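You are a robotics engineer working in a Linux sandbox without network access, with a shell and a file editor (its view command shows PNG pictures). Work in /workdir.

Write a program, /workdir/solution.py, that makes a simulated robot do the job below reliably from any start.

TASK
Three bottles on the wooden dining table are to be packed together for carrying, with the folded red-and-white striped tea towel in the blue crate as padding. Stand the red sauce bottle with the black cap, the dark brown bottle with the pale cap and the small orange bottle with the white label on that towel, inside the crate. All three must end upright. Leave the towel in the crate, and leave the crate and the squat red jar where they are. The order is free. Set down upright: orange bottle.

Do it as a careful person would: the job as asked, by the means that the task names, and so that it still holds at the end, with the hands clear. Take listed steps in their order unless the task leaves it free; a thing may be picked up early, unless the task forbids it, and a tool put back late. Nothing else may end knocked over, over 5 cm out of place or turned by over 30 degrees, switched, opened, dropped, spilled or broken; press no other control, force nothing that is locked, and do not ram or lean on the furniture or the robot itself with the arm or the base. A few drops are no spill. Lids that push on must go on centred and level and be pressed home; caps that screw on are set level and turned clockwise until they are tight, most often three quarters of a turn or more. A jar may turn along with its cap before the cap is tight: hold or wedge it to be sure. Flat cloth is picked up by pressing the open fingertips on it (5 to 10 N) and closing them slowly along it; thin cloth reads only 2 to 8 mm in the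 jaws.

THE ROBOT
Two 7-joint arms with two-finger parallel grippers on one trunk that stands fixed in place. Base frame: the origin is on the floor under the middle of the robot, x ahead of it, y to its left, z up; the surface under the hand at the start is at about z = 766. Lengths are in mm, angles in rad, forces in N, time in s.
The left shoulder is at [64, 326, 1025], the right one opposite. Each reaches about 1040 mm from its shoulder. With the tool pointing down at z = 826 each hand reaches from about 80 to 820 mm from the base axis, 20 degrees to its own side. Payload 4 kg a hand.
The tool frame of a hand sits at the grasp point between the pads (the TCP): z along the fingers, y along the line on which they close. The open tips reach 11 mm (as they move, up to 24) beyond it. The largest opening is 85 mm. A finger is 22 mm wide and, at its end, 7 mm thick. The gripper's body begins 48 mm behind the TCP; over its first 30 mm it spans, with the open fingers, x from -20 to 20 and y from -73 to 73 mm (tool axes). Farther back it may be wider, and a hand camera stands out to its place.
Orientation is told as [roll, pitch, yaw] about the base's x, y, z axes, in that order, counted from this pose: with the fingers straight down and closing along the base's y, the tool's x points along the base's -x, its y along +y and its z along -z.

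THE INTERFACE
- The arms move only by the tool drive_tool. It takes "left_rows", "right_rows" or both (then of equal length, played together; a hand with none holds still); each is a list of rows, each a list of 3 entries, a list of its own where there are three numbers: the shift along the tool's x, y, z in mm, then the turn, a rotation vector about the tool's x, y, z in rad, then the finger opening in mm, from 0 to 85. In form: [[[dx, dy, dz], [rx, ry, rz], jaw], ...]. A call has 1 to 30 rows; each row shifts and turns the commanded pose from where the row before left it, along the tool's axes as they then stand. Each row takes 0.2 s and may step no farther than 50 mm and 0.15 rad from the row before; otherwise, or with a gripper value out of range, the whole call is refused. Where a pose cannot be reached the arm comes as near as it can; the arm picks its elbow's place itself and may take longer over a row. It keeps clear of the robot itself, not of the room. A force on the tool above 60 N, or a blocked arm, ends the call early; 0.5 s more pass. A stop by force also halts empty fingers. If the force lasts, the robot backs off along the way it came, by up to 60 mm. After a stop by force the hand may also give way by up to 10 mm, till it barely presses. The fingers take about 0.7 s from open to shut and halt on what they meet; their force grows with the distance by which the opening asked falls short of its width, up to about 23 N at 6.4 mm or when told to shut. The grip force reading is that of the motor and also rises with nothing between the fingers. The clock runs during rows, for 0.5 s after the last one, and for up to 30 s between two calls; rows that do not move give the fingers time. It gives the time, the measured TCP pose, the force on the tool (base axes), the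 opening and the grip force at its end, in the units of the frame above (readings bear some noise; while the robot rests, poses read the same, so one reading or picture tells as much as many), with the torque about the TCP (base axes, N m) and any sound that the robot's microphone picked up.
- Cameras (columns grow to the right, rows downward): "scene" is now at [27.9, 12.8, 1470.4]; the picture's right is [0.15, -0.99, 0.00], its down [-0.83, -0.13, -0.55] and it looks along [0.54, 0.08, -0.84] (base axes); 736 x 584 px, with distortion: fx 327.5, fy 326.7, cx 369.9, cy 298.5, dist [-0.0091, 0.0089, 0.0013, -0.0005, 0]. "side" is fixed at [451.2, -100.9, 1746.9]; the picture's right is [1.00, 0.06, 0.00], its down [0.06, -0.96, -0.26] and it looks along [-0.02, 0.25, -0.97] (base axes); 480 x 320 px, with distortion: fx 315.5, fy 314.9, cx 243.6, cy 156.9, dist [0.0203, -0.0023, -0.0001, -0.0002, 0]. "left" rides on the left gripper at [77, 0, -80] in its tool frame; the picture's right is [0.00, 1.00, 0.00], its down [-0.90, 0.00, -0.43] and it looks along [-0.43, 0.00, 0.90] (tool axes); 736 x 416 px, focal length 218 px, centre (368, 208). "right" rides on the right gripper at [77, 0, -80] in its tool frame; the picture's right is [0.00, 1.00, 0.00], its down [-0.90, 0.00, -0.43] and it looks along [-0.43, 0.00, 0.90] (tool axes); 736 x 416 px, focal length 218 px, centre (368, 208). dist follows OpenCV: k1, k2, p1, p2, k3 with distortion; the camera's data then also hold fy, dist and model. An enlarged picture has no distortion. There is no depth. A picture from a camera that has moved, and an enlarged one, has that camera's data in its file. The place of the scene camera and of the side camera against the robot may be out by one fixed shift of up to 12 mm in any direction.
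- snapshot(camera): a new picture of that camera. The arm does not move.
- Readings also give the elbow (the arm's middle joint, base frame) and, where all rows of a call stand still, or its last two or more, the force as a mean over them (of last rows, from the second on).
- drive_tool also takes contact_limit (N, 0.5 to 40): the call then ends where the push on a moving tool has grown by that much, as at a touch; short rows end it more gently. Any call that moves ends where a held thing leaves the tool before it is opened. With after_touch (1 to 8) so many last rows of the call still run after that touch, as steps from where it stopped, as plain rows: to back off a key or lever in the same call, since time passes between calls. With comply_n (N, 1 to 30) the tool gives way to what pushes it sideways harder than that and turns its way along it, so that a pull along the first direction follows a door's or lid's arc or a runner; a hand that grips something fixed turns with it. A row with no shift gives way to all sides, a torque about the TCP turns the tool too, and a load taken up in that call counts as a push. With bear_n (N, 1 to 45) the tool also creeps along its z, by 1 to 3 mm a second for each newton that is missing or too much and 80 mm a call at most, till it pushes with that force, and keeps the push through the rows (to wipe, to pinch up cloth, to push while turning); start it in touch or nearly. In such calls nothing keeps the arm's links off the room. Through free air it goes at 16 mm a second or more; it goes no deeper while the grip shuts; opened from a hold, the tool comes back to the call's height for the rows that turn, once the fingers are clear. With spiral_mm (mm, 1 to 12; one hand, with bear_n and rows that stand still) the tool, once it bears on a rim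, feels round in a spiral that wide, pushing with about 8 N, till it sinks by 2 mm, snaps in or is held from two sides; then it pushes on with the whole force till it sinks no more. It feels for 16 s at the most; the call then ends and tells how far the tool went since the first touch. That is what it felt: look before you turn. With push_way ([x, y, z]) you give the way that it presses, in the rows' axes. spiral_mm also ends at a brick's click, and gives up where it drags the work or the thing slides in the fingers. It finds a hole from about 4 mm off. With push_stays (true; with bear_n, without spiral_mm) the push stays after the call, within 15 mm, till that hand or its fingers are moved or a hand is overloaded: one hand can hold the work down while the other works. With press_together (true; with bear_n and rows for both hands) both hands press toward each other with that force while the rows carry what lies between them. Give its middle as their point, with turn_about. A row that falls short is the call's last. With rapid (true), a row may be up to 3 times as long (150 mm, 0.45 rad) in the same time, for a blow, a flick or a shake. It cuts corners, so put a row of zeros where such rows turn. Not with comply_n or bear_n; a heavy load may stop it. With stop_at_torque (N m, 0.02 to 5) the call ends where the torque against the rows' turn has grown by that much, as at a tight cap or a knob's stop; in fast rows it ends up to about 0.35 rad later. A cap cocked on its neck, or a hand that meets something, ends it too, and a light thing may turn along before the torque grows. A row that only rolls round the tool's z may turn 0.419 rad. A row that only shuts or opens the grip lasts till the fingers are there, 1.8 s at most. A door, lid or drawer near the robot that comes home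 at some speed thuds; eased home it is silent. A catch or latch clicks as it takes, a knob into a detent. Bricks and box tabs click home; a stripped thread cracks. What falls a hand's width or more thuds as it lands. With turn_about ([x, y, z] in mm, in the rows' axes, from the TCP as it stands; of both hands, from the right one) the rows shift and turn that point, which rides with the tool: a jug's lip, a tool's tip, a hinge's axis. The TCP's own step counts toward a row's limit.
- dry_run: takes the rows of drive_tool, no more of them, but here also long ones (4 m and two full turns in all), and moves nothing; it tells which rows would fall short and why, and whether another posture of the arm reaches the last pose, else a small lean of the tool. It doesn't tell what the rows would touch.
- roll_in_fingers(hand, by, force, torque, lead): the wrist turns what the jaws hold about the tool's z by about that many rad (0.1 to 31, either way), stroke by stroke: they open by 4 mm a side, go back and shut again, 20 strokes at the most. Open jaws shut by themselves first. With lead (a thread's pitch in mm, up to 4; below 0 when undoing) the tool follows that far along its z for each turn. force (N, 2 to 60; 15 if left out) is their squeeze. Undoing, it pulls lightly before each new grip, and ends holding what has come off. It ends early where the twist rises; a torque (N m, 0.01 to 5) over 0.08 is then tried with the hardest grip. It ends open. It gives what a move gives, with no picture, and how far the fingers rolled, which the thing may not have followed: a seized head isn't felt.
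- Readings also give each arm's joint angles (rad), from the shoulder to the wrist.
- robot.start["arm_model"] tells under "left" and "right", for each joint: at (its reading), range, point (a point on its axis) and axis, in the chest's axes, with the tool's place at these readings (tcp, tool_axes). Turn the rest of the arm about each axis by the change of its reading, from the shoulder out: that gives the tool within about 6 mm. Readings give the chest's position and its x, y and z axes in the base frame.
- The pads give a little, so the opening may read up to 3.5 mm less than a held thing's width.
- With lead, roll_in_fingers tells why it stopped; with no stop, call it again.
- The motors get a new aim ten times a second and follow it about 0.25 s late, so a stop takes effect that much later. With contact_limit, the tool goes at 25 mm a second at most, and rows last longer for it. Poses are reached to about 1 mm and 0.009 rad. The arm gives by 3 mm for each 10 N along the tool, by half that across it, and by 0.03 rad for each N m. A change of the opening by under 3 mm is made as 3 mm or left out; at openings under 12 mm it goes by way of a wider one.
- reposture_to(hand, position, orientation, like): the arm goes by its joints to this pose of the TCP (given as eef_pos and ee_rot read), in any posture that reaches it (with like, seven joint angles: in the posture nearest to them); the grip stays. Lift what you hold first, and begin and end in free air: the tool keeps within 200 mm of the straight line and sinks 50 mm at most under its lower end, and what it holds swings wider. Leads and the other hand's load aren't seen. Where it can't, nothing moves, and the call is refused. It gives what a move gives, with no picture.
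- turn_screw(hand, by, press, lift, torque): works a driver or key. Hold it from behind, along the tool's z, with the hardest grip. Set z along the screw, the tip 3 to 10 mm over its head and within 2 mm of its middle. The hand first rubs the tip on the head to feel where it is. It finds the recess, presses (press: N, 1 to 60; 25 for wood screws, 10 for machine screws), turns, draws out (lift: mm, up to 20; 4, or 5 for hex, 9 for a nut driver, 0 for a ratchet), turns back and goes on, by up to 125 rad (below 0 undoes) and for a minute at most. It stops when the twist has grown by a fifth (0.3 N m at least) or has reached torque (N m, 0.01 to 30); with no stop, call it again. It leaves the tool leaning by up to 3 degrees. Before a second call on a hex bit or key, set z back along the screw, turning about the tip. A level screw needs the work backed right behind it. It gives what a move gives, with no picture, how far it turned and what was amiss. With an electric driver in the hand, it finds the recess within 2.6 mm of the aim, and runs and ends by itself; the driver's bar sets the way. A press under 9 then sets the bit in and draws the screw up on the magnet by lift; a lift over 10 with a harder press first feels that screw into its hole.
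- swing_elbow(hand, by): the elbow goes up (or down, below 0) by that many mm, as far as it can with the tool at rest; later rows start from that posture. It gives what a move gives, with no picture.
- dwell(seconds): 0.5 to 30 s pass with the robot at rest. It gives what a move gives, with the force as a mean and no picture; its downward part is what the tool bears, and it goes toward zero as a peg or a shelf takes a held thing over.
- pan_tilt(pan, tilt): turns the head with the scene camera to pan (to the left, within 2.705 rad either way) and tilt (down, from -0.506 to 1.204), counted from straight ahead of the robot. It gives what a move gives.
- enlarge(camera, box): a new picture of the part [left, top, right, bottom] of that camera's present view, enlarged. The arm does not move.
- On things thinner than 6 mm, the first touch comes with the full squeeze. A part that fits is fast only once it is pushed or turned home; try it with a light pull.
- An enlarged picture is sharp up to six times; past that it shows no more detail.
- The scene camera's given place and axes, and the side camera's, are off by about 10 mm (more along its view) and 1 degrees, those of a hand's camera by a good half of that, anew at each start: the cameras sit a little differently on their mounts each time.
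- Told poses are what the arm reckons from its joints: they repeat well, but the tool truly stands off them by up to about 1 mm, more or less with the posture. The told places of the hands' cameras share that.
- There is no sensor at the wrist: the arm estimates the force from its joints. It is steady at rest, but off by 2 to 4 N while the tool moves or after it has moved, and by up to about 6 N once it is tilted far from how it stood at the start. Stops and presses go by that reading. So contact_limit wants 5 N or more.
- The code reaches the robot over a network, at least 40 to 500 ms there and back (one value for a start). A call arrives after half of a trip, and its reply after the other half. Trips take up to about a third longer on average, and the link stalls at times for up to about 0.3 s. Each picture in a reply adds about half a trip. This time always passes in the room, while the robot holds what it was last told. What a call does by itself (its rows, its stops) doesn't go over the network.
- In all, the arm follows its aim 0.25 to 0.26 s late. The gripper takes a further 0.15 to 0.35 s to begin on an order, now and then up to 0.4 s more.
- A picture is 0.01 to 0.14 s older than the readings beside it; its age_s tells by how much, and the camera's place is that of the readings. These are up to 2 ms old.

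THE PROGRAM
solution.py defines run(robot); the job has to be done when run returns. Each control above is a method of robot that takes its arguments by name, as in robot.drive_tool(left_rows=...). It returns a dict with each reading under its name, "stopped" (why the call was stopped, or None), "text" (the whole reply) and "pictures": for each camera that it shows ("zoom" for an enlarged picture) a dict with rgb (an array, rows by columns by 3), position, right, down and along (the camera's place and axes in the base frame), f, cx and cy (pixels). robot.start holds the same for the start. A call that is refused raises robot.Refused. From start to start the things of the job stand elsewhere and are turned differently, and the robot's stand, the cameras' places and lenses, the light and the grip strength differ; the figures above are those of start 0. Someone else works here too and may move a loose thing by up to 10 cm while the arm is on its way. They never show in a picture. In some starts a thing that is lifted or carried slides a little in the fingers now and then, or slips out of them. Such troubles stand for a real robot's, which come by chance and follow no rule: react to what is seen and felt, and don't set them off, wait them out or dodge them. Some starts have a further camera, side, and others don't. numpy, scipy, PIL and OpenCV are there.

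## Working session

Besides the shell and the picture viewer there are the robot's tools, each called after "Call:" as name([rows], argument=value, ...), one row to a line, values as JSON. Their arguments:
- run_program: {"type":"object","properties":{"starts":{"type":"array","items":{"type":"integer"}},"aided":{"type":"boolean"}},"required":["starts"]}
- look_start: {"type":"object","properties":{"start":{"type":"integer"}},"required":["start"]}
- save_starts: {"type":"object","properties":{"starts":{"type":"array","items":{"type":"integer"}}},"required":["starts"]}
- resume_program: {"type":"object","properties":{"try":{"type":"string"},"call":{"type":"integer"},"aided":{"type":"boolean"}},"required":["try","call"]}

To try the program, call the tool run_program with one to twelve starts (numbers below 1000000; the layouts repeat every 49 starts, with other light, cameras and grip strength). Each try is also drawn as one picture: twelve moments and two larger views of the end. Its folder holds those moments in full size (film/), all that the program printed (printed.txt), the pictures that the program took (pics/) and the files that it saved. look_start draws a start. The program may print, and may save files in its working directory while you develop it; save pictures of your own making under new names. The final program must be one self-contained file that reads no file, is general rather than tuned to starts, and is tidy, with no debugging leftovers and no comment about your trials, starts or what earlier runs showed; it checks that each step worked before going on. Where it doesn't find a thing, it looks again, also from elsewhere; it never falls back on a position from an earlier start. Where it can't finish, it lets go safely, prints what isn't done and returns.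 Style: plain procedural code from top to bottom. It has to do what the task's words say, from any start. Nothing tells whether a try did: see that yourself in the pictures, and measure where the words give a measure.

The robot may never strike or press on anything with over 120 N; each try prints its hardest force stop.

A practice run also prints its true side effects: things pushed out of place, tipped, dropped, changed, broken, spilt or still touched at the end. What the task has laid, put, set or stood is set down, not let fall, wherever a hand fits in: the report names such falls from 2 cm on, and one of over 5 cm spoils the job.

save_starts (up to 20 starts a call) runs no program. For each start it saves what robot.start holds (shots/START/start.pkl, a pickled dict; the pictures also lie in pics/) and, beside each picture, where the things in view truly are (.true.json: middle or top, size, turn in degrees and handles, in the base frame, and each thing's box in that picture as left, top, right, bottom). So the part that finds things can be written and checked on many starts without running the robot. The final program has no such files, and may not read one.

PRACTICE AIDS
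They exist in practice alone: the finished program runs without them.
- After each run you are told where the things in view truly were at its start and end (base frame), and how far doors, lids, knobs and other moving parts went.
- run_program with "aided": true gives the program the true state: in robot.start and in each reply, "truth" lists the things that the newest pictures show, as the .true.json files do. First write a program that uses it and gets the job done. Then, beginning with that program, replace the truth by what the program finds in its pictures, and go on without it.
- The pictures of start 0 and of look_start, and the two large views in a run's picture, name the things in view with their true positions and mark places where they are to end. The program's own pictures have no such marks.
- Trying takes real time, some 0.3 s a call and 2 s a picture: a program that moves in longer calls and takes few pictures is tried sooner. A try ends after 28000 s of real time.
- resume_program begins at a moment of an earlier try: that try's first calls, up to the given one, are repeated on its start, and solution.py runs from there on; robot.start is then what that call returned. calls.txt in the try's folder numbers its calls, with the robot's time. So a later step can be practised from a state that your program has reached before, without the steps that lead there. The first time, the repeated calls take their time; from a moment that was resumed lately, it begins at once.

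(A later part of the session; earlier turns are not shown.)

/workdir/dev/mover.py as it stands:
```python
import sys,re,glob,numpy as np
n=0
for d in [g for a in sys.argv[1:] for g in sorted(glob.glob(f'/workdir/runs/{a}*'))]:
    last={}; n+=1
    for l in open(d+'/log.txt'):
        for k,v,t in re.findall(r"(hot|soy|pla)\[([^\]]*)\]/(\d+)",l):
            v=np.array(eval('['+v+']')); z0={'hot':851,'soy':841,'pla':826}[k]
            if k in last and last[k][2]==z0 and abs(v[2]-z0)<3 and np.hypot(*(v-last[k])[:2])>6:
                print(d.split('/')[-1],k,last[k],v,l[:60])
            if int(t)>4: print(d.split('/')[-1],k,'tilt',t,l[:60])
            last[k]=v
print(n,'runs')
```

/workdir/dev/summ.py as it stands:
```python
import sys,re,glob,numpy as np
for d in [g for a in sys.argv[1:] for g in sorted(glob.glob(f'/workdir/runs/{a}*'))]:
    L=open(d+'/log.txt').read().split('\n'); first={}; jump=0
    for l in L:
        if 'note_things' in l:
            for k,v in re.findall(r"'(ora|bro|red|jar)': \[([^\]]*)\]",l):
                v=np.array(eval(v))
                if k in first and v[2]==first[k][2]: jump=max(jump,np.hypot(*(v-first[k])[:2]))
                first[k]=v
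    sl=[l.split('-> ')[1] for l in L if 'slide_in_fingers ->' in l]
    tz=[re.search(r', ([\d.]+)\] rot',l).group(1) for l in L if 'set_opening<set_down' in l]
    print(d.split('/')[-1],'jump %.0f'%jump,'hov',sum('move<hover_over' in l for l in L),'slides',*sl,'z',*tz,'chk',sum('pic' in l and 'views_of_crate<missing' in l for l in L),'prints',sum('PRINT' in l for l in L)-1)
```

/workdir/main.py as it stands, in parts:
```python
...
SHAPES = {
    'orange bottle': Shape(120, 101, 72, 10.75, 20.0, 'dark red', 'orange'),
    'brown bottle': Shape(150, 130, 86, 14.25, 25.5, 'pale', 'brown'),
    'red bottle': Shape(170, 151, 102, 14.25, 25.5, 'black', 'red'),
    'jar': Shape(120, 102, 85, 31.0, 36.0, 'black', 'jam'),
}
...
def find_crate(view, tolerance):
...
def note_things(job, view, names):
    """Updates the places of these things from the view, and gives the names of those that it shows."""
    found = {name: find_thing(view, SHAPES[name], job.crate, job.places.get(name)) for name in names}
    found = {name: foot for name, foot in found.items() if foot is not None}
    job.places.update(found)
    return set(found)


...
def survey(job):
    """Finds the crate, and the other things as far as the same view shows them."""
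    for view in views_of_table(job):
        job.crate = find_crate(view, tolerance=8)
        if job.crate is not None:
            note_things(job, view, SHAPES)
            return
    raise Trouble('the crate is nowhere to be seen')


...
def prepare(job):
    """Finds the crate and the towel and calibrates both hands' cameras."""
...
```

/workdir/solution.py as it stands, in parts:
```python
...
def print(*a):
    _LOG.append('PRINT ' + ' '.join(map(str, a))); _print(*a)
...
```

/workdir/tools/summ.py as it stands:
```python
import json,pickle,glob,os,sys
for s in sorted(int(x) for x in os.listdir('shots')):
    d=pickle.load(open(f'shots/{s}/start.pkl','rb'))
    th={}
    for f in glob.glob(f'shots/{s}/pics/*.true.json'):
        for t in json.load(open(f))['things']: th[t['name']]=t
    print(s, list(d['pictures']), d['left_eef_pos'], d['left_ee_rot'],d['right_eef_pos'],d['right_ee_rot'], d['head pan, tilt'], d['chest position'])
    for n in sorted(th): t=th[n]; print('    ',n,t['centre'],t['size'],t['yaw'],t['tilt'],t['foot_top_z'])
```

Call:
run_program(starts=[110,111,112,113,114,115,116,117,118,119,120,121], aided=true)

```text
start 110: the program ran to its end; ended at 144 s after 95 calls; force stops 0; side effects: none; picture: runs/020_start110/film.png
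truly, at the start (base frame, mm): hot sauce bottle middle [272.0, -234.0, 851.0], turned -49.0 degrees; folded tea towel middle [470.0, 30.0, 778.0], turned 90.0 degrees; soy sauce bottle middle [393.0, 269.0, 841.0], turned 85.0 degrees; plant food bottle middle [300.0, 295.0, 826.0], turned 147.0 degrees; jar middle [650.0, 330.0, 826.0], turned 90.0 degrees; recycling crate middle [470.0, 30.0, 816.0], turned 90.0 degrees
truly, at the end (base frame, mm): hot sauce bottle middle [474.0, -11.0, 872.0], turned -106.0 degrees; folded tea towel middle [470.0, 30.0, 778.0], turned 90.0 degrees; soy sauce bottle middle [446.0, 54.0, 862.0], turned 85.0 degrees; plant food bottle middle [506.0, 46.0, 847.0], turned 147.0 degrees; jar middle [650.0, 330.0, 826.0], turned 90.0 degrees
All three bottles stand upright on the towel.

start 111: the program ran to its end; ended at 149 s after 98 calls; force stops 0; side effects: none; picture: runs/020_start111/film.png
truly, at the start (base frame, mm): hot sauce bottle middle [472.0, -184.0, 851.0], turned -36.0 degrees; folded tea towel middle [470.0, 30.0, 778.0], turned 90.0 degrees; soy sauce bottle middle [307.0, 427.0, 841.0], turned 179.0 degrees; plant food bottle middle [487.0, 281.0, 826.0], turned 65.0 degrees; recycling crate middle [470.0, 30.0, 816.0], turned 90.0 degrees; jar middle [650.0, 330.0, 826.0], turned 90.0 degrees
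truly, at the end (base frame, mm): hot sauce bottle middle [471.0, -5.0, 872.0], turned -80.0 degrees; folded tea towel middle [470.0, 30.0, 778.0], turned 90.0 degrees; soy sauce bottle middle [446.0, 55.0, 862.0], turned 179.0 degrees; plant food bottle middle [506.0, 45.0, 847.0], turned 64.0 degrees; jar middle [650.0, 330.0, 826.0], turned 90.0 degrees
All three bottles stand upright on the towel.

start 112: the program ran to its end; ended at 152 s after 101 calls; force stops 0; side effects: none; picture: runs/020_start112/film.png
truly, at the start (base frame, mm): hot sauce bottle middle [448.0, -343.0, 851.0], turned 153.0 degrees; folded tea towel middle [470.0, 30.0, 778.0], turned 90.0 degrees; soy sauce bottle middle [246.0, 408.0, 841.0], turned -91.0 degrees; plant food bottle middle [659.0, 141.0, 826.0], turned -14.0 degrees; recycling crate middle [470.0, 30.0, 816.0], turned 90.0 degrees; jar middle [650.0, 330.0, 826.0], turned 90.0 degrees
truly, at the end (base frame, mm): hot sauce bottle middle [474.0, -6.0, 872.0], turned 125.0 degrees; folded tea towel middle [470.0, 30.0, 778.0], turned 90.0 degrees; soy sauce bottle middle [445.0, 56.0, 862.0], turned -91.0 degrees; plant food bottle middle [505.0, 45.0, 847.0], turned -14.0 degrees; jar middle [650.0, 330.0, 826.0], turned 90.0 degrees
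All three bottles stand upright on the towel.

start 113: the program ran to its end; ended at 163 s after 101 calls; force stops 0; side effects: none; picture: runs/020_start113/film.png
truly, at the start (base frame, mm): hot sauce bottle middle [263.0, -403.0, 851.0], turned 41.0 degrees; folded tea towel middle [470.0, 30.0, 778.0], turned 90.0 degrees; soy sauce bottle middle [550.0, 371.0, 841.0], turned -159.0 degrees; plant food bottle middle [427.0, 313.0, 826.0], turned 73.0 degrees; recycling crate middle [470.0, 30.0, 816.0], turned 90.0 degrees; jar middle [650.0, 330.0, 826.0], turned 90.0 degrees
truly, at the end (base frame, mm): hot sauce bottle middle [472.0, -7.0, 872.0], turned 41.0 degrees; folded tea towel middle [470.0, 30.0, 778.0], turned 90.0 degrees; soy sauce bottle middle [441.0, 55.0, 862.0], turned -159.0 degrees; plant food bottle middle [506.0, 46.0, 847.0], turned 76.0 degrees; jar middle [650.0, 330.0, 826.0], turned 90.0 degrees
All three bottles stand upright on the towel.

start 114: the program ran to its end; ended at 156 s after 95 calls; force stops 0; side effects: none; picture: runs/020_start114/film.png
truly, at the start (base frame, mm): hot sauce bottle middle [553.0, -189.0, 851.0], turned 32.0 degrees; folded tea towel middle [470.0, 30.0, 778.0], turned 90.0 degrees; soy sauce bottle middle [309.0, 395.0, 841.0], turned -45.0 degrees; plant food bottle middle [256.0, 219.0, 826.0], turned 14.0 degrees; recycling crate middle [470.0, 30.0, 816.0], turned 90.0 degrees; jar middle [650.0, 330.0, 826.0], turned 90.0 degrees
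truly, at the end (base frame, mm): hot sauce bottle middle [474.0, -8.0, 872.0], turned -12.0 degrees; folded tea towel middle [470.0, 30.0, 778.0], turned 90.0 degrees; soy sauce bottle middle [443.0, 54.0, 862.0], turned -46.0 degrees; plant food bottle middle [506.0, 45.0, 847.0], turned 13.0 degrees; jar middle [650.0, 330.0, 826.0], turned 90.0 degrees
All three bottles stand upright on the towel.

start 115: the program ran to its end; ended at 188 s after 98 calls; force stops 0; side effects: none; picture: runs/020_start115/film.png
truly, at the start (base frame, mm): hot sauce bottle middle [285.0, -221.0, 851.0], turned -130.0 degrees; folded tea towel middle [470.0, 30.0, 778.0], turned 90.0 degrees; soy sauce bottle middle [404.0, 305.0, 841.0], turned 99.0 degrees; plant food bottle middle [693.0, 114.0, 826.0], turned 173.0 degrees; recycling crate middle [470.0, 30.0, 816.0], turned 90.0 degrees; jar middle [650.0, 330.0, 826.0], turned 90.0 degrees
truly, at the end (base frame, mm): hot sauce bottle middle [473.0, -8.0, 872.0], turned 172.0 degrees; folded tea towel middle [470.0, 30.0, 778.0], turned 90.0 degrees; soy sauce bottle middle [446.0, 55.0, 862.0], turned 99.0 degrees; plant food bottle middle [507.0, 46.0, 847.0], turned 173.0 degrees; jar middle [650.0, 330.0, 826.0], turned 90.0 degrees
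All three bottles stand upright on the towel.

start 116: the program ran to its end; ended at 144 s after 101 calls; force stops 0; side effects: none; picture: runs/020_start116/film.png
truly, at the start (base frame, mm): hot sauce bottle middle [410.0, -341.0, 851.0], turned -7.0 degrees; folded tea towel middle [470.0, 30.0, 778.0], turned 90.0 degrees; soy sauce bottle middle [287.0, 375.0, 841.0], turned -172.0 degrees; plant food bottle middle [365.0, 308.0, 826.0], turned -110.0 degrees; recycling crate middle [470.0, 30.0, 816.0], turned 90.0 degrees; jar middle [650.0, 330.0, 826.0], turned 90.0 degrees
truly, at the end (base frame, mm): hot sauce bottle middle [472.0, -9.0, 872.0], turned -35.0 degrees; folded tea towel middle [470.0, 30.0, 778.0], turned 90.0 degrees; soy sauce bottle middle [444.0, 57.0, 862.0], turned -172.0 degrees; plant food bottle middle [507.0, 46.0, 847.0], turned -111.0 degrees; jar middle [650.0, 330.0, 826.0], turned 90.0 degrees
All three bottles stand upright on the towel.

start 117: the program ran to its end; ended at 141 s after 101 calls; force stops 0; side effects: none; picture: runs/020_start117/film.png
truly, at the start (base frame, mm): hot sauce bottle middle [269.0, -244.0, 851.0], turned -90.0 degrees; folded tea towel middle [470.0, 30.0, 778.0], turned 90.0 degrees; soy sauce bottle middle [286.0, 184.0, 841.0], turned -72.0 degrees; plant food bottle middle [460.0, 381.0, 826.0], turned 72.0 degrees; recycling crate middle [470.0, 30.0, 816.0], turned 90.0 degrees; jar middle [650.0, 330.0, 826.0], turned 90.0 degrees
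truly, at the end (base frame, mm): hot sauce bottle middle [474.0, -9.0, 872.0], turned -147.0 degrees; folded tea towel middle [470.0, 30.0, 778.0], turned 90.0 degrees; soy sauce bottle middle [442.0, 53.0, 862.0], turned -72.0 degrees; plant food bottle middle [507.0, 46.0, 847.0], turned 72.0 degrees; jar middle [650.0, 330.0, 826.0], turned 90.0 degrees
All three bottles stand upright on the towel.

start 118: the program ran to its end; ended at 156 s after 101 calls; force stops 0; side effects: none; picture: runs/020_start118/film.png
truly, at the start (base frame, mm): hot sauce bottle middle [270.0, -241.0, 851.0], turned 127.0 degrees; folded tea towel middle [470.0, 30.0, 778.0], turned 90.0 degrees; soy sauce bottle middle [427.0, 233.0, 841.0], turned -24.0 degrees; plant food bottle middle [318.0, 327.0, 826.0], turned -27.0 degrees; jar middle [650.0, 330.0, 826.0], turned 90.0 degrees; recycling crate middle [470.0, 30.0, 816.0], turned 90.0 degrees
truly, at the end (base frame, mm): hot sauce bottle middle [469.0, -11.0, 872.0], turned 70.0 degrees; folded tea towel middle [470.0, 30.0, 778.0], turned 90.0 degrees; soy sauce bottle middle [443.0, 54.0, 862.0], turned -24.0 degrees; plant food bottle middle [506.0, 46.0, 847.0], turned -27.0 degrees; jar middle [650.0, 330.0, 826.0], turned 90.0 degrees
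All three bottles stand upright on the towel.

start 119: the program ran to its end; ended at 166 s after 110 calls; force stops 0; side effects: none; picture: runs/020_start119/film.png
truly, at the start (base frame, mm): hot sauce bottle middle [409.0, -179.0, 851.0], turned 131.0 degrees; folded tea towel middle [470.0, 30.0, 778.0], turned 90.0 degrees; soy sauce bottle middle [467.0, 369.0, 841.0], turned 103.0 degrees; plant food bottle middle [619.0, 219.0, 826.0], turned 157.0 degrees; recycling crate middle [470.0, 30.0, 816.0], turned 90.0 degrees; jar middle [650.0, 330.0, 826.0], turned 90.0 degrees
truly, at the end (base frame, mm): hot sauce bottle middle [473.0, -6.0, 872.0], turned 88.0 degrees; folded tea towel middle [470.0, 30.0, 778.0], turned 90.0 degrees; soy sauce bottle middle [440.0, 54.0, 862.0], turned 108.0 degrees; plant food bottle middle [506.0, 46.0, 847.0], turned 157.0 degrees; jar middle [650.0, 330.0, 826.0], turned 90.0 degrees
Trying again: stopped in row 2 (left hand): the held thing left the tool; the commanded pose is now the measured one.
All three bottles stand upright on the towel.

start 120: the program ran to its end; ended at 181 s after 101 calls; force stops 0; side effects: none; picture: runs/020_start120/film.png
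truly, at the start (base frame, mm): hot sauce bottle middle [429.0, -339.0, 851.0], turned -83.0 degrees; folded tea towel middle [470.0, 30.0, 778.0], turned 90.0 degrees; soy sauce bottle middle [285.0, 293.0, 841.0], turned -100.0 degrees; plant food bottle middle [509.0, 285.0, 826.0], turned 55.0 degrees; jar middle [650.0, 330.0, 826.0], turned 90.0 degrees; recycling crate middle [470.0, 30.0, 816.0], turned 90.0 degrees
truly, at the end (base frame, mm): hot sauce bottle middle [474.0, -7.0, 872.0], turned -112.0 degrees; folded tea towel middle [470.0, 30.0, 778.0], turned 90.0 degrees; soy sauce bottle middle [445.0, 56.0, 862.0], turned -100.0 degrees; plant food bottle middle [506.0, 45.0, 847.0], turned 56.0 degrees; jar middle [650.0, 330.0, 826.0], turned 90.0 degrees
All three bottles stand upright on the towel.

start 121: the program ran to its end; ended at 148 s after 98 calls; force stops 0; side effects: none; picture: runs/020_start121/film.png
truly, at the start (base frame, mm): hot sauce bottle middle [269.0, -208.0, 851.0], turned -142.0 degrees; folded tea towel middle [470.0, 30.0, 778.0], turned 90.0 degrees; soy sauce bottle middle [432.0, 313.0, 841.0], turned 82.0 degrees; plant food bottle middle [270.0, 298.0, 826.0], turned 24.0 degrees; jar middle [650.0, 330.0, 826.0], turned 90.0 degrees; recycling crate middle [470.0, 30.0, 816.0], turned 90.0 degrees
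truly, at the end (base frame, mm): hot sauce bottle middle [470.0, -5.0, 872.0], turned -99.0 degrees; folded tea towel middle [470.0, 30.0, 778.0], turned 90.0 degrees; soy sauce bottle middle [442.0, 55.0, 862.0], turned 82.0 degrees; plant food bottle middle [506.0, 48.0, 847.0], turned 24.0 degrees; jar middle [650.0, 330.0, 826.0], turned 90.0 degrees
All three bottles stand upright on the towel.
```

```bash
cd /workdir && python dev/mover.py 020; python dev/summ.py 020; for d in runs/020*; do head -1 $d/log.txt | grep -o "hot\[.*\|soy\[.*\|pla\[.*" | head -1; done; awk 'length>120' main.py | wc -l; python -m pyflakes main.py 2>&1 | head; grep -n -i "trial\|start [0-9]\|debug\|todo\|truth" main.py
```

```text
12 runs
020_start110 jump 24 hov 3 slides 0.0 -1.0 2.5 z 904.7 935.0 954.7 chk 1 prints 0
020_start111 jump 21 hov 4 slides -0.5 1.0 -0.5 z 904.8 935.0 955.4 chk 1 prints 0
020_start112 jump 26 hov 5 slides 0.0 1.0 1.0 z 904.6 935.2 955.6 chk 1 prints 0
020_start113 jump 29 hov 5 slides 1.0 -1.0 2.5 z 907.2 934.7 960.1 chk 1 prints 0
020_start114 jump 10 hov 3 slides 1.0 0.0 7.0 z 904.6 939.8 962.1 chk 1 prints 0
020_start115 jump 31 hov 4 slides 1.0 -0.5 0.5 z 904.5 934.3 955.1 chk 1 prints 0
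020_start116 jump 27 hov 5 slides -1.0 -1.5 -3.0 z 904.3 934.8 955.0 chk 1 prints 0
020_start117 jump 19 hov 5 slides 0.0 -1.0 0.0 z 904.1 935.6 954.5 chk 1 prints 0
020_start118 jump 29 hov 5 slides 0.5 1.0 0.5 z 904.3 935.5 955.3 chk 1 prints 0
020_start119 jump 38 hov 5 slides 1.0 -1.0 0.0 z 905.5 938.4 955.1 chk 1 prints 1
020_start120 jump 18 hov 5 slides 0.5 -2.0 1.0 z 905.1 934.4 954.4 chk 1 prints 0
020_start121 jump 23 hov 4 slides 0.0 -1.0 0.5 z 905.6 935.0 954.1 chk 1 prints 0
hot[272, -234, 851]/0 soy[393, 269, 841]/0 pla[300, 295, 826]/0
hot[472, -184, 851]/0 soy[307, 427, 841]/0 pla[487, 281, 826]/0
hot[448, -343, 851]/0 soy[246, 408, 841]/0 pla[659, 141, 826]/0
hot[263, -403, 851]/0 soy[550, 371, 841]/0 pla[427, 313, 826]/0
hot[553, -189, 851]/0 soy[309, 395, 841]/0 pla[256, 219, 826]/0
hot[285, -221, 851]/0 soy[404, 305, 841]/0 pla[693, 114, 826]/0
hot[410, -341, 851]/0 soy[287, 375, 841]/0 pla[365, 308, 826]/0
hot[269, -244, 851]/0 soy[286, 184, 841]/0 pla[460, 381, 826]/0
hot[270, -241, 851]/0 soy[427, 233, 841]/0 pla[318, 327, 826]/0
hot[409, -179, 851]/0 soy[467, 369, 841]/0 pla[619, 219, 826]/0
hot[429, -339, 851]/0 soy[285, 293, 841]/0 pla[509, 285, 826]/0
hot[269, -208, 851]/0 soy[432, 313, 841]/0 pla[270, 298, 826]/0
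0
python3.13: No module named pyflakes
```

```bash
cd /workdir && sed -n 515,728p main.py
```

```text
def on_towel(job, name):
    return square_distance(job.places[name], job.towel, TOWEL_HALF) < 3 - SHAPES[name].radius


# ---------------------------------------------------------------- handling a bottle

def holds(job, hand):
    return job.openings[hand] == 0 and job.readings[f'{hand}_finger_gap'] > 8


def look_for(job, hand, name):
    """Looks with the hand's camera and gives the foot of the bottle."""
    if name not in note_things(job, take_view(job, hand), SHAPES):
        del job.places[name]
        raise Trouble(f'the {name} is not where it was seen')
    return job.places[name]


def hover_over(job, hand, name, turn):
    """Brings the open hand high above the bottle, follows it if it has moved, and gives the attitude."""
    foot = job.places[name]
    for _ in range(5):
        attitude = choose_attitude(job, hand, name, foot, (0.0, 0.3, 0.45, 0.6), bearing(hand, foot) + turn)
        move(job, hand, np.append(grip_point(SHAPES[name], foot, attitude)[:2], HOVER), attitude)
        aim, foot = foot, look_for(job, hand, name)
        room = clearance(job, name, grip_point(SHAPES[name], foot, attitude), attitude)
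        if apart(foot, aim) < 8 and (room > 3 or on_towel(job, name)):
            return attitude
    raise Trouble(f'the hand finds no clear way to the {name}')


def grasp(job, hand, name, attitude):
    """Lowers the fingers round the cap, checking its place on the way, and shuts them."""
    shape, foot = SHAPES[name], job.places[name]
    for above, tolerance in ((45, 8), (0, 5)):
        if move(job, hand, grip_point(shape, foot, attitude) + above * UP, attitude, step=10, touch=8):
            raise Trouble(f'the hand touched something on its way to the {name}')
        aim = foot
        foot, fit = best_fit(take_view(job, hand), shape, grid(aim, (9, 9, 0), 0.5))
        if fit < 1.3 or apart(foot, aim) > tolerance:
            raise Trouble(f'the {name} is not between the fingers')
    job.taken_at, job.taken_with = position_of(job, hand), attitude
    set_opening(job, hand, 0)
    if abs(job.readings[f'{hand}_finger_gap'] - 2 * shape.cap_radius) > 5:
        raise Trouble(f'the fingers did not shut on the cap of the {name}')


def slide_in_fingers(job, hand, name, attitude):
    """How much lower the bottle hangs in the fingers than it should."""
    if not holds(job, hand):
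        raise Trouble(f'the {name} slipped out of the fingers')
    foot = position_of(job, hand) - grip_point(SHAPES[name], np.zeros(3), attitude)
    seen, _ = best_fit(take_view(job, hand), SHAPES[name], grid(foot - 10 * UP, (0, 0, 16), 0.5))
    return foot[2] - seen[2]


def lift(job, hand, name, attitude):
    """Lifts the bottle a little, checks the hold, and takes it up to where it clears everything."""
    move(job, hand, job.taken_at + 45 * UP, attitude, step=30)
    if slide_in_fingers(job, hand, name, attitude) > 8:
        raise Trouble(f'the {name} slid in the fingers')
    rise(job, hand, job.taken_at[2] + carry_height(job, name) - job.places[name][2])


def free_spot(job, name):
    """The foot on the towel nearest to the bottle's own place there that keeps off the other bottles."""
    radius = SHAPES[name].radius
    offsets = grid((0, 0), (TOWEL_HALF - radius - 5,) * 2, 2.0)
    spots = job.towel[:2] + turned(offsets, job.towel[2])
    room = np.full(len(spots), 14.0)
    for other, foot in job.places.items():
        if other != name:
            room = np.minimum(room, apart(spots, foot) - radius - SHAPES[other].radius)
    best = np.argmin(apart(offsets, np.array(SLOTS[name])) - 20 * room)
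    if room[best] < 4:
        raise Trouble(f'there is no room for the {name} on the towel')
    return np.append(spots[best], TOWEL_TOP)


def carry(job, hand, name, attitude):
    """Takes the bottle over the crate, looks where the towel is free, and gives that spot and the attitude."""
    spot = np.append(free_spot(job, name)[:2], carry_height(job, name))
    attitude = choose_attitude(job, hand, name, free_spot(job, name), [attitude[1]], attitude[0])
    for back in (0, 90):
        aim = spot - back * np.array([np.cos(attitude[0]), np.sin(attitude[0]), 0])
        move(job, hand, grip_point(SHAPES[name], aim, attitude), attitude, step=30)
        view = take_view(job, hand)
        if note_towel(job, view):
            packed = [other for other, foot in job.places.items() if other != name and foot[2] == TOWEL_TOP]
            note_things(job, view, packed)
            return free_spot(job, name), attitude
    job.towel = None
    raise Trouble('the towel is not where it was seen')


def set_down(job, hand, name, spot, attitude):
    """Lowers the bottle till the towel bears it, lets go and raises the hand."""
    resting = grip_point(SHAPES[name], spot, attitude)
    if clearance(job, name, resting, attitude) < 2:
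        raise Trouble(f'there is no room for the hand at the place of the {name}')
    move(job, hand, np.append(resting[:2], position_of(job, hand)[2]), attitude, step=30)
    move(job, hand, resting + 30 * UP, attitude, step=30)
    for _ in range(3):
        move(job, hand, resting - 12 * UP, attitude, step=5, touch=5)
        early = position_of(job, hand)[2] - resting[2]
        if early < 8 or early < 8 + slide_in_fingers(job, hand, name, attitude):
            job.places[name] = spot
            set_opening(job, hand, OPEN)
            rise(job, hand, HOVER)
            return
    raise Trouble(f'the {name} does not come down onto the towel')


def put_back(job, hand):
    """Stands the held bottle where it was taken from. A stop on the way down is tested with a firmer push."""
    with suppress(Trouble):
        if apart(position_of(job, hand), job.taken_at) > 10:
            rise(job, hand, job.taken_at[2] + 225)
            move(job, hand, job.taken_at + 225 * UP, job.taken_with, step=30)
    for touch in (5, 8, 12):
        position = position_of(job, hand)
        if position[2] > job.taken_at[2] + 6:
            with suppress(Trouble):
                move(job, hand, np.append(position[:2], job.taken_at[2] - 10), step=10, touch=touch)


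def let_go(job, hand):
    """Puts back what the hand still holds, lets it come to rest and raises the open hand."""
    if holds(job, hand):
        put_back(job, hand)
    if job.openings[hand] != OPEN:
        command(job, 'dwell', seconds=1.5)
        set_opening(job, hand, OPEN)
    with suppress(Trouble):
        rise(job, hand, HOVER)


def prepare(job):
    """Finds the crate and the towel and calibrates both hands' cameras."""
    for _ in range(3):
        try:
            survey(job)
            for hand in SIDES:
                calibrate(job, hand)
            return
        except Trouble as trouble:
            print(f'Looking again: {trouble}.')
    raise Trouble('the crate with the towel could not be measured')


def pack(job, name):
    """Stands one bottle on the towel; it counts once the hand's camera sees it upright there."""
    for turn in (0.0, 0.4, -0.4) * 4:
        if job.towel is None:
            prepare(job)
        if name not in job.places:
            search(job, name)
        hand, other = ('left', 'right') if job.places[name][1] > 0 else ('right', 'left')
        park(job, other)
        try:
            attitude = hover_over(job, hand, name, turn)
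            if on_towel(job, name):
                return
            grasp(job, hand, name, attitude)
            lift(job, hand, name, attitude)
            set_down(job, hand, name, *carry(job, hand, name, attitude))
            look_for(job, hand, name)
            if on_towel(job, name):
                return
        except Trouble as trouble:
            print(f'Trying again: {trouble}.')
            let_go(job, hand)
    raise Trouble(f'the {name} could not be put in')


def missing_bottles(job):
    """Looks into the crate and gives the bottles that it does not see upright on the towel."""
    missing = list(SLOTS)
    for view in views_of_crate(job, 'right'):
        if note_towel(job, view):
            seen = note_things(job, view, missing)
            missing = [name for name in missing if name not in seen or not on_towel(job, name)]
        if not missing:
            break
    return missing


def run(robot):
    job = SimpleNamespace(robot=robot, readings=robot.start, crate=None, towel=None, places={},
                          errors={camera: np.zeros(6) for camera in ('scene', *SIDES)},
                          openings=dict.fromkeys(SIDES, OPEN), taken_at=None, taken_with=None)
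    missing = list(SLOTS)
    try:
        prepare(job)
        for _ in range(3):
            for name in missing:
                try:
                    pack(job, name)
                except Trouble as trouble:
                    print(f'Going on without it: {trouble}.')
            missing = missing_bottles(job)
            if not missing:
                break
    except Trouble as trouble:
        print(f'Giving up: {trouble}.')
    for hand in SIDES:
        with suppress(Trouble):
            let_go(job, hand)
            park(job, hand)
    for name in missing:
        print(f'Not done: the {name} was not seen standing on the towel.')
    if not missing:
        print('All three bottles stand upright on the towel.')
```

```bash
cd /workdir && python - <<'EOF'
s = open('main.py').read()
old = '''        job.crate = find_crate(view, tolerance=8)
        if job.crate is not None:
            note_things(job, view, SHAPES)
'''
new = '''        crate = find_crate(view, tolerance=8)
        if crate is not None:
            job.crate = crate
            note_things(job, view, SHAPES)
'''
assert s.count(old) == 1
s = s.replace(old, new)
old = "def prepare(job):\n"
s = s.replace(old, "# ---------------------------------------------------------------- the job\n\n" + old)
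open('main.py', 'w').write(s)

import ast
tree = ast.parse(s)
defined = [n.name for n in tree.body if isinstance(n, (ast.FunctionDef, ast.ClassDef))]
defined += [t.id for n in tree.body if isinstance(n, ast.Assign) for tt in n.targets for t in ast.walk(tt) if isinstance(t, ast.Name)]
defined += [(a.asname or a.name) for n in tree.body if isinstance(n, (ast.Import, ast.ImportFrom)) for a in n.names]
used = {n.id for n in ast.walk(tree) if isinstance(n, ast.Name) and isinstance(n.ctx, ast.Load)}
print('unused:', [d for d in defined if d not in used])
for f in tree.body:
    if isinstance(f, ast.FunctionDef):
        loads = {n.id for n in ast.walk(f) if isinstance(n, ast.Name) and isinstance(n.ctx, ast.Load)}
        stores = {n.id for n in ast.walk(f) if isinstance(n, ast.Name) and isinstance(n.ctx, ast.Store)} | {a.arg for a in f.args.args}
        if stores - loads - {'_'}: print(f.name, stores - loads - {'_'})
EOF
cp main.py solution.py && python -c "import solution" && grep -c "open(" solution.py; md5sum main.py solution.py
```

```text
unused: ['run']
0
224f8407950fab5e1c9aa2f6614c8b87  main.py
224f8407950fab5e1c9aa2f6614c8b87  solution.py
```

Call:
run_program(starts=[122,123,124,125,126,127,128,129,130,131,132,133])

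```text
start 122: the program ran to its end; ended at 179 s after 122 calls; force stops 0; side effects: none; picture: runs/021_start122/film.png
truly, at the start (base frame, mm): hot sauce bottle middle [466.0, -391.0, 851.0], turned 68.0 degrees; folded tea towel middle [470.0, 30.0, 778.0], turned 90.0 degrees; soy sauce bottle middle [398.0, 293.0, 841.0], turned 149.0 degrees; plant food bottle middle [562.0, 334.0, 826.0], turned -63.0 degrees; jar middle [650.0, 330.0, 826.0], turned 90.0 degrees; recycling crate middle [470.0, 30.0, 816.0], turned 90.0 degrees
truly, at the end (base frame, mm): hot sauce bottle middle [471.0, -5.0, 872.0], turned 33.0 degrees; folded tea towel middle [470.0, 30.0, 778.0], turned 90.0 degrees; soy sauce bottle middle [443.0, 55.0, 862.0], turned 149.0 degrees; plant food bottle middle [504.0, 44.0, 847.0], turned -62.0 degrees; jar middle [650.0, 330.0, 826.0], turned 90.0 degrees
Trying again: stopped in row 2 (left hand): the held thing left the tool; the commanded pose is now the measured one.
Trying again: stopped in row 2 (right hand): the held thing left the tool; the commanded pose is now the measured one.
All three bottles stand upright on the towel.

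start 123: the program ran to its end; ended at 144 s after 98 calls; force stops 0; side effects: none; picture: runs/021_start123/film.png
truly, at the start (base frame, mm): hot sauce bottle middle [528.0, -201.0, 851.0], turned 180.0 degrees; folded tea towel middle [470.0, 30.0, 778.0], turned 90.0 degrees; soy sauce bottle middle [311.0, 294.0, 841.0], turned 108.0 degrees; plant food bottle middle [632.0, 178.0, 826.0], turned -17.0 degrees; jar middle [650.0, 330.0, 826.0], turned 90.0 degrees; recycling crate middle [470.0, 30.0, 816.0], turned 90.0 degrees
truly, at the end (base frame, mm): hot sauce bottle middle [472.0, -7.0, 872.0], turned 139.0 degrees; folded tea towel middle [470.0, 30.0, 778.0], turned 90.0 degrees; soy sauce bottle middle [444.0, 55.0, 862.0], turned 108.0 degrees; plant food bottle middle [506.0, 45.0, 847.0], turned -17.0 degrees; jar middle [650.0, 330.0, 826.0], turned 90.0 degrees
All three bottles stand upright on the towel.

start 124: the program ran to its end; ended at 178 s after 98 calls; force stops 0; side effects: none; picture: runs/021_start124/film.png
truly, at the start (base frame, mm): hot sauce bottle middle [277.0, -109.0, 851.0], turned -111.0 degrees; folded tea towel middle [470.0, 30.0, 778.0], turned 90.0 degrees; soy sauce bottle middle [300.0, 442.0, 841.0], turned 113.0 degrees; plant food bottle middle [606.0, 241.0, 826.0], turned 133.0 degrees; recycling crate middle [470.0, 30.0, 816.0], turned 90.0 degrees; jar middle [650.0, 330.0, 826.0], turned 90.0 degrees
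truly, at the end (base frame, mm): hot sauce bottle middle [472.0, -8.0, 872.0], turned -82.0 degrees; folded tea towel middle [470.0, 30.0, 778.0], turned 90.0 degrees; soy sauce bottle middle [443.0, 57.0, 862.0], turned 109.0 degrees; plant food bottle middle [508.0, 45.0, 847.0], turned 137.0 degrees; jar middle [650.0, 330.0, 826.0], turned 90.0 degrees
All three bottles stand upright on the towel.

start 125: the program ran to its end; ended at 133 s after 95 calls; force stops 0; side effects: none; picture: runs/021_start125/film.png
truly, at the start (base frame, mm): hot sauce bottle middle [543.0, -161.0, 851.0], turned 76.0 degrees; folded tea towel middle [470.0, 30.0, 778.0], turned 90.0 degrees; soy sauce bottle middle [298.0, 189.0, 841.0], turned 167.0 degrees; plant food bottle middle [515.0, 260.0, 826.0], turned -124.0 degrees; recycling crate middle [470.0, 30.0, 816.0], turned 90.0 degrees; jar middle [650.0, 330.0, 826.0], turned 90.0 degrees
truly, at the end (base frame, mm): hot sauce bottle middle [475.0, -6.0, 872.0], turned 32.0 degrees; folded tea towel middle [470.0, 30.0, 778.0], turned 90.0 degrees; soy sauce bottle middle [442.0, 55.0, 862.0], turned 167.0 degrees; plant food bottle middle [506.0, 46.0, 847.0], turned -124.0 degrees; jar middle [650.0, 330.0, 826.0], turned 90.0 degrees
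All three bottles stand upright on the towel.

start 126: the program ran to its end; ended at 132 s after 98 calls; force stops 0; side effects: none; picture: runs/021_start126/film.png
truly, at the start (base frame, mm): hot sauce bottle middle [371.0, -384.0, 851.0], turned 4.0 degrees; folded tea towel middle [470.0, 30.0, 778.0], turned 90.0 degrees; soy sauce bottle middle [548.0, 298.0, 841.0], turned -27.0 degrees; plant food bottle middle [643.0, 154.0, 826.0], turned -107.0 degrees; recycling crate middle [470.0, 30.0, 816.0], turned 90.0 degrees; jar middle [650.0, 330.0, 826.0], turned 90.0 degrees
truly, at the end (base frame, mm): hot sauce bottle middle [473.0, -6.0, 872.0], turned -11.0 degrees; folded tea towel middle [470.0, 30.0, 778.0], turned 90.0 degrees; soy sauce bottle middle [442.0, 54.0, 862.0], turned -27.0 degrees; plant food bottle middle [506.0, 45.0, 847.0], turned -107.0 degrees; jar middle [650.0, 330.0, 826.0], turned 90.0 degrees
All three bottles stand upright on the towel.

start 127: the program ran to its end; ended at 138 s after 98 calls; force stops 0; side effects: none; picture: runs/021_start127/film.png
truly, at the start (base frame, mm): hot sauce bottle middle [258.0, -242.0, 851.0], turned -170.0 degrees; folded tea towel middle [470.0, 30.0, 778.0], turned 90.0 degrees; soy sauce bottle middle [487.0, 361.0, 841.0], turned 103.0 degrees; plant food bottle middle [413.0, 376.0, 826.0], turned 176.0 degrees; recycling crate middle [470.0, 30.0, 816.0], turned 90.0 degrees; jar middle [650.0, 330.0, 826.0], turned 90.0 degrees
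truly, at the end (base frame, mm): hot sauce bottle middle [472.0, -5.0, 872.0], turned 137.0 degrees; folded tea towel middle [470.0, 30.0, 778.0], turned 90.0 degrees; soy sauce bottle middle [442.0, 57.0, 862.0], turned 103.0 degrees; plant food bottle middle [506.0, 46.0, 847.0], turned 175.0 degrees; jar middle [650.0, 330.0, 826.0], turned 90.0 degrees
All three bottles stand upright on the towel.

start 128: the program ran to its end; ended at 144 s after 104 calls; force stops 0; side effects: none; picture: runs/021_start128/film.png
truly, at the start (base frame, mm): hot sauce bottle middle [311.0, -427.0, 851.0], turned -38.0 degrees; folded tea towel middle [470.0, 30.0, 778.0], turned 90.0 degrees; soy sauce bottle middle [260.0, 134.0, 841.0], turned -52.0 degrees; plant food bottle middle [315.0, 341.0, 826.0], turned -69.0 degrees; recycling crate middle [470.0, 30.0, 816.0], turned 90.0 degrees; jar middle [650.0, 330.0, 826.0], turned 90.0 degrees
truly, at the end (base frame, mm): hot sauce bottle middle [475.0, -8.0, 872.0], turned -37.0 degrees; folded tea towel middle [470.0, 30.0, 778.0], turned 90.0 degrees; soy sauce bottle middle [446.0, 56.0, 862.0], turned -53.0 degrees; plant food bottle middle [505.0, 45.0, 847.0], turned -69.0 degrees; jar middle [650.0, 330.0, 826.0], turned 90.0 degrees
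All three bottles stand upright on the towel.

start 129: the program ran to its end; ended at 175 s after 96 calls; force stops 0; side effects: none; picture: runs/021_start129/film.png
truly, at the start (base frame, mm): hot sauce bottle middle [276.0, 5.0, 851.0], turned -88.0 degrees; folded tea towel middle [470.0, 30.0, 778.0], turned 90.0 degrees; soy sauce bottle middle [239.0, 120.0, 841.0], turned 98.0 degrees; plant food bottle middle [659.0, 136.0, 826.0], turned 111.0 degrees; recycling crate middle [470.0, 30.0, 816.0], turned 90.0 degrees; jar middle [650.0, 330.0, 826.0], turned 90.0 degrees
truly, at the end (base frame, mm): hot sauce bottle middle [471.0, -7.0, 872.0], turned -88.0 degrees; folded tea towel middle [470.0, 30.0, 778.0], turned 90.0 degrees; soy sauce bottle middle [444.0, 58.0, 862.0], turned 115.0 degrees; plant food bottle middle [507.0, 46.0, 847.0], turned 111.0 degrees; jar middle [650.0, 330.0, 826.0], turned 90.0 degrees
All three bottles stand upright on the towel.

start 130: the program ran to its end; ended at 146 s after 101 calls; force stops 0; side effects: none; picture: runs/021_start130/film.png
truly, at the start (base frame, mm): hot sauce bottle middle [449.0, -352.0, 851.0], turned 170.0 degrees; folded tea towel middle [470.0, 30.0, 778.0], turned 90.0 degrees; soy sauce bottle middle [319.0, 439.0, 841.0], turned 14.0 degrees; plant food bottle middle [404.0, 380.0, 826.0], turned 22.0 degrees; recycling crate middle [470.0, 30.0, 816.0], turned 90.0 degrees; jar middle [650.0, 330.0, 826.0], turned 90.0 degrees
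truly, at the end (base frame, mm): hot sauce bottle middle [475.0, -6.0, 872.0], turned 142.0 degrees; folded tea towel middle [470.0, 30.0, 778.0], turned 90.0 degrees; soy sauce bottle middle [446.0, 56.0, 862.0], turned 15.0 degrees; plant food bottle middle [507.0, 46.0, 847.0], turned 22.0 degrees; jar middle [650.0, 330.0, 826.0], turned 90.0 degrees
All three bottles stand upright on the towel.

start 131: the program ran to its end; ended at 153 s after 95 calls; force stops 0; side effects: none; picture: runs/021_start131/film.png
truly, at the start (base frame, mm): hot sauce bottle middle [428.0, -260.0, 851.0], turned 109.0 degrees; folded tea towel middle [470.0, 30.0, 778.0], turned 90.0 degrees; soy sauce bottle middle [292.0, 52.0, 841.0], turned 77.0 degrees; plant food bottle middle [684.0, 217.0, 826.0], turned 12.0 degrees; jar middle [650.0, 330.0, 826.0], turned 90.0 degrees; recycling crate middle [470.0, 30.0, 816.0], turned 90.0 degrees
truly, at the end (base frame, mm): hot sauce bottle middle [473.0, -8.0, 872.0], turned 66.0 degrees; folded tea towel middle [470.0, 30.0, 778.0], turned 90.0 degrees; soy sauce bottle middle [444.0, 54.0, 862.0], turned 91.0 degrees; plant food bottle middle [507.0, 45.0, 847.0], turned 13.0 degrees; jar middle [650.0, 330.0, 826.0], turned 90.0 degrees
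All three bottles stand upright on the towel.

start 132: the program ran to its end; ended at 142 s after 98 calls; force stops 0; side effects: none; picture: runs/021_start132/film.png
truly, at the start (base frame, mm): hot sauce bottle middle [278.0, -341.0, 851.0], turned 73.0 degrees; folded tea towel middle [470.0, 30.0, 778.0], turned 90.0 degrees; soy sauce bottle middle [379.0, 222.0, 841.0], turned 79.0 degrees; plant food bottle middle [521.0, 360.0, 826.0], turned -11.0 degrees; jar middle [650.0, 330.0, 826.0], turned 90.0 degrees; recycling crate middle [470.0, 30.0, 816.0], turned 90.0 degrees
truly, at the end (base frame, mm): hot sauce bottle middle [475.0, -10.0, 872.0], turned 44.0 degrees; folded tea towel middle [470.0, 30.0, 778.0], turned 90.0 degrees; soy sauce bottle middle [443.0, 56.0, 862.0], turned 80.0 degrees; plant food bottle middle [505.0, 45.0, 847.0], turned -11.0 degrees; jar middle [650.0, 330.0, 826.0], turned 90.0 degrees
All three bottles stand upright on the towel.

start 133: the program ran to its end; ended at 152 s after 98 calls; force stops 0; side effects: none; picture: runs/021_start133/film.png
truly, at the start (base frame, mm): hot sauce bottle middle [354.0, -281.0, 851.0], turned 90.0 degrees; folded tea towel middle [470.0, 30.0, 778.0], turned 90.0 degrees; soy sauce bottle middle [343.0, 373.0, 841.0], turned 92.0 degrees; plant food bottle middle [484.0, 379.0, 826.0], turned 22.0 degrees; recycling crate middle [470.0, 30.0, 816.0], turned 90.0 degrees; jar middle [650.0, 330.0, 826.0], turned 90.0 degrees
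truly, at the end (base frame, mm): hot sauce bottle middle [472.0, -5.0, 872.0], turned 47.0 degrees; folded tea towel middle [470.0, 30.0, 778.0], turned 90.0 degrees; soy sauce bottle middle [445.0, 55.0, 862.0], turned 92.0 degrees; plant food bottle middle [505.0, 44.0, 847.0], turned 22.0 degrees; jar middle [650.0, 330.0, 826.0], turned 90.0 degrees
All three bottles stand upright on the towel.
```

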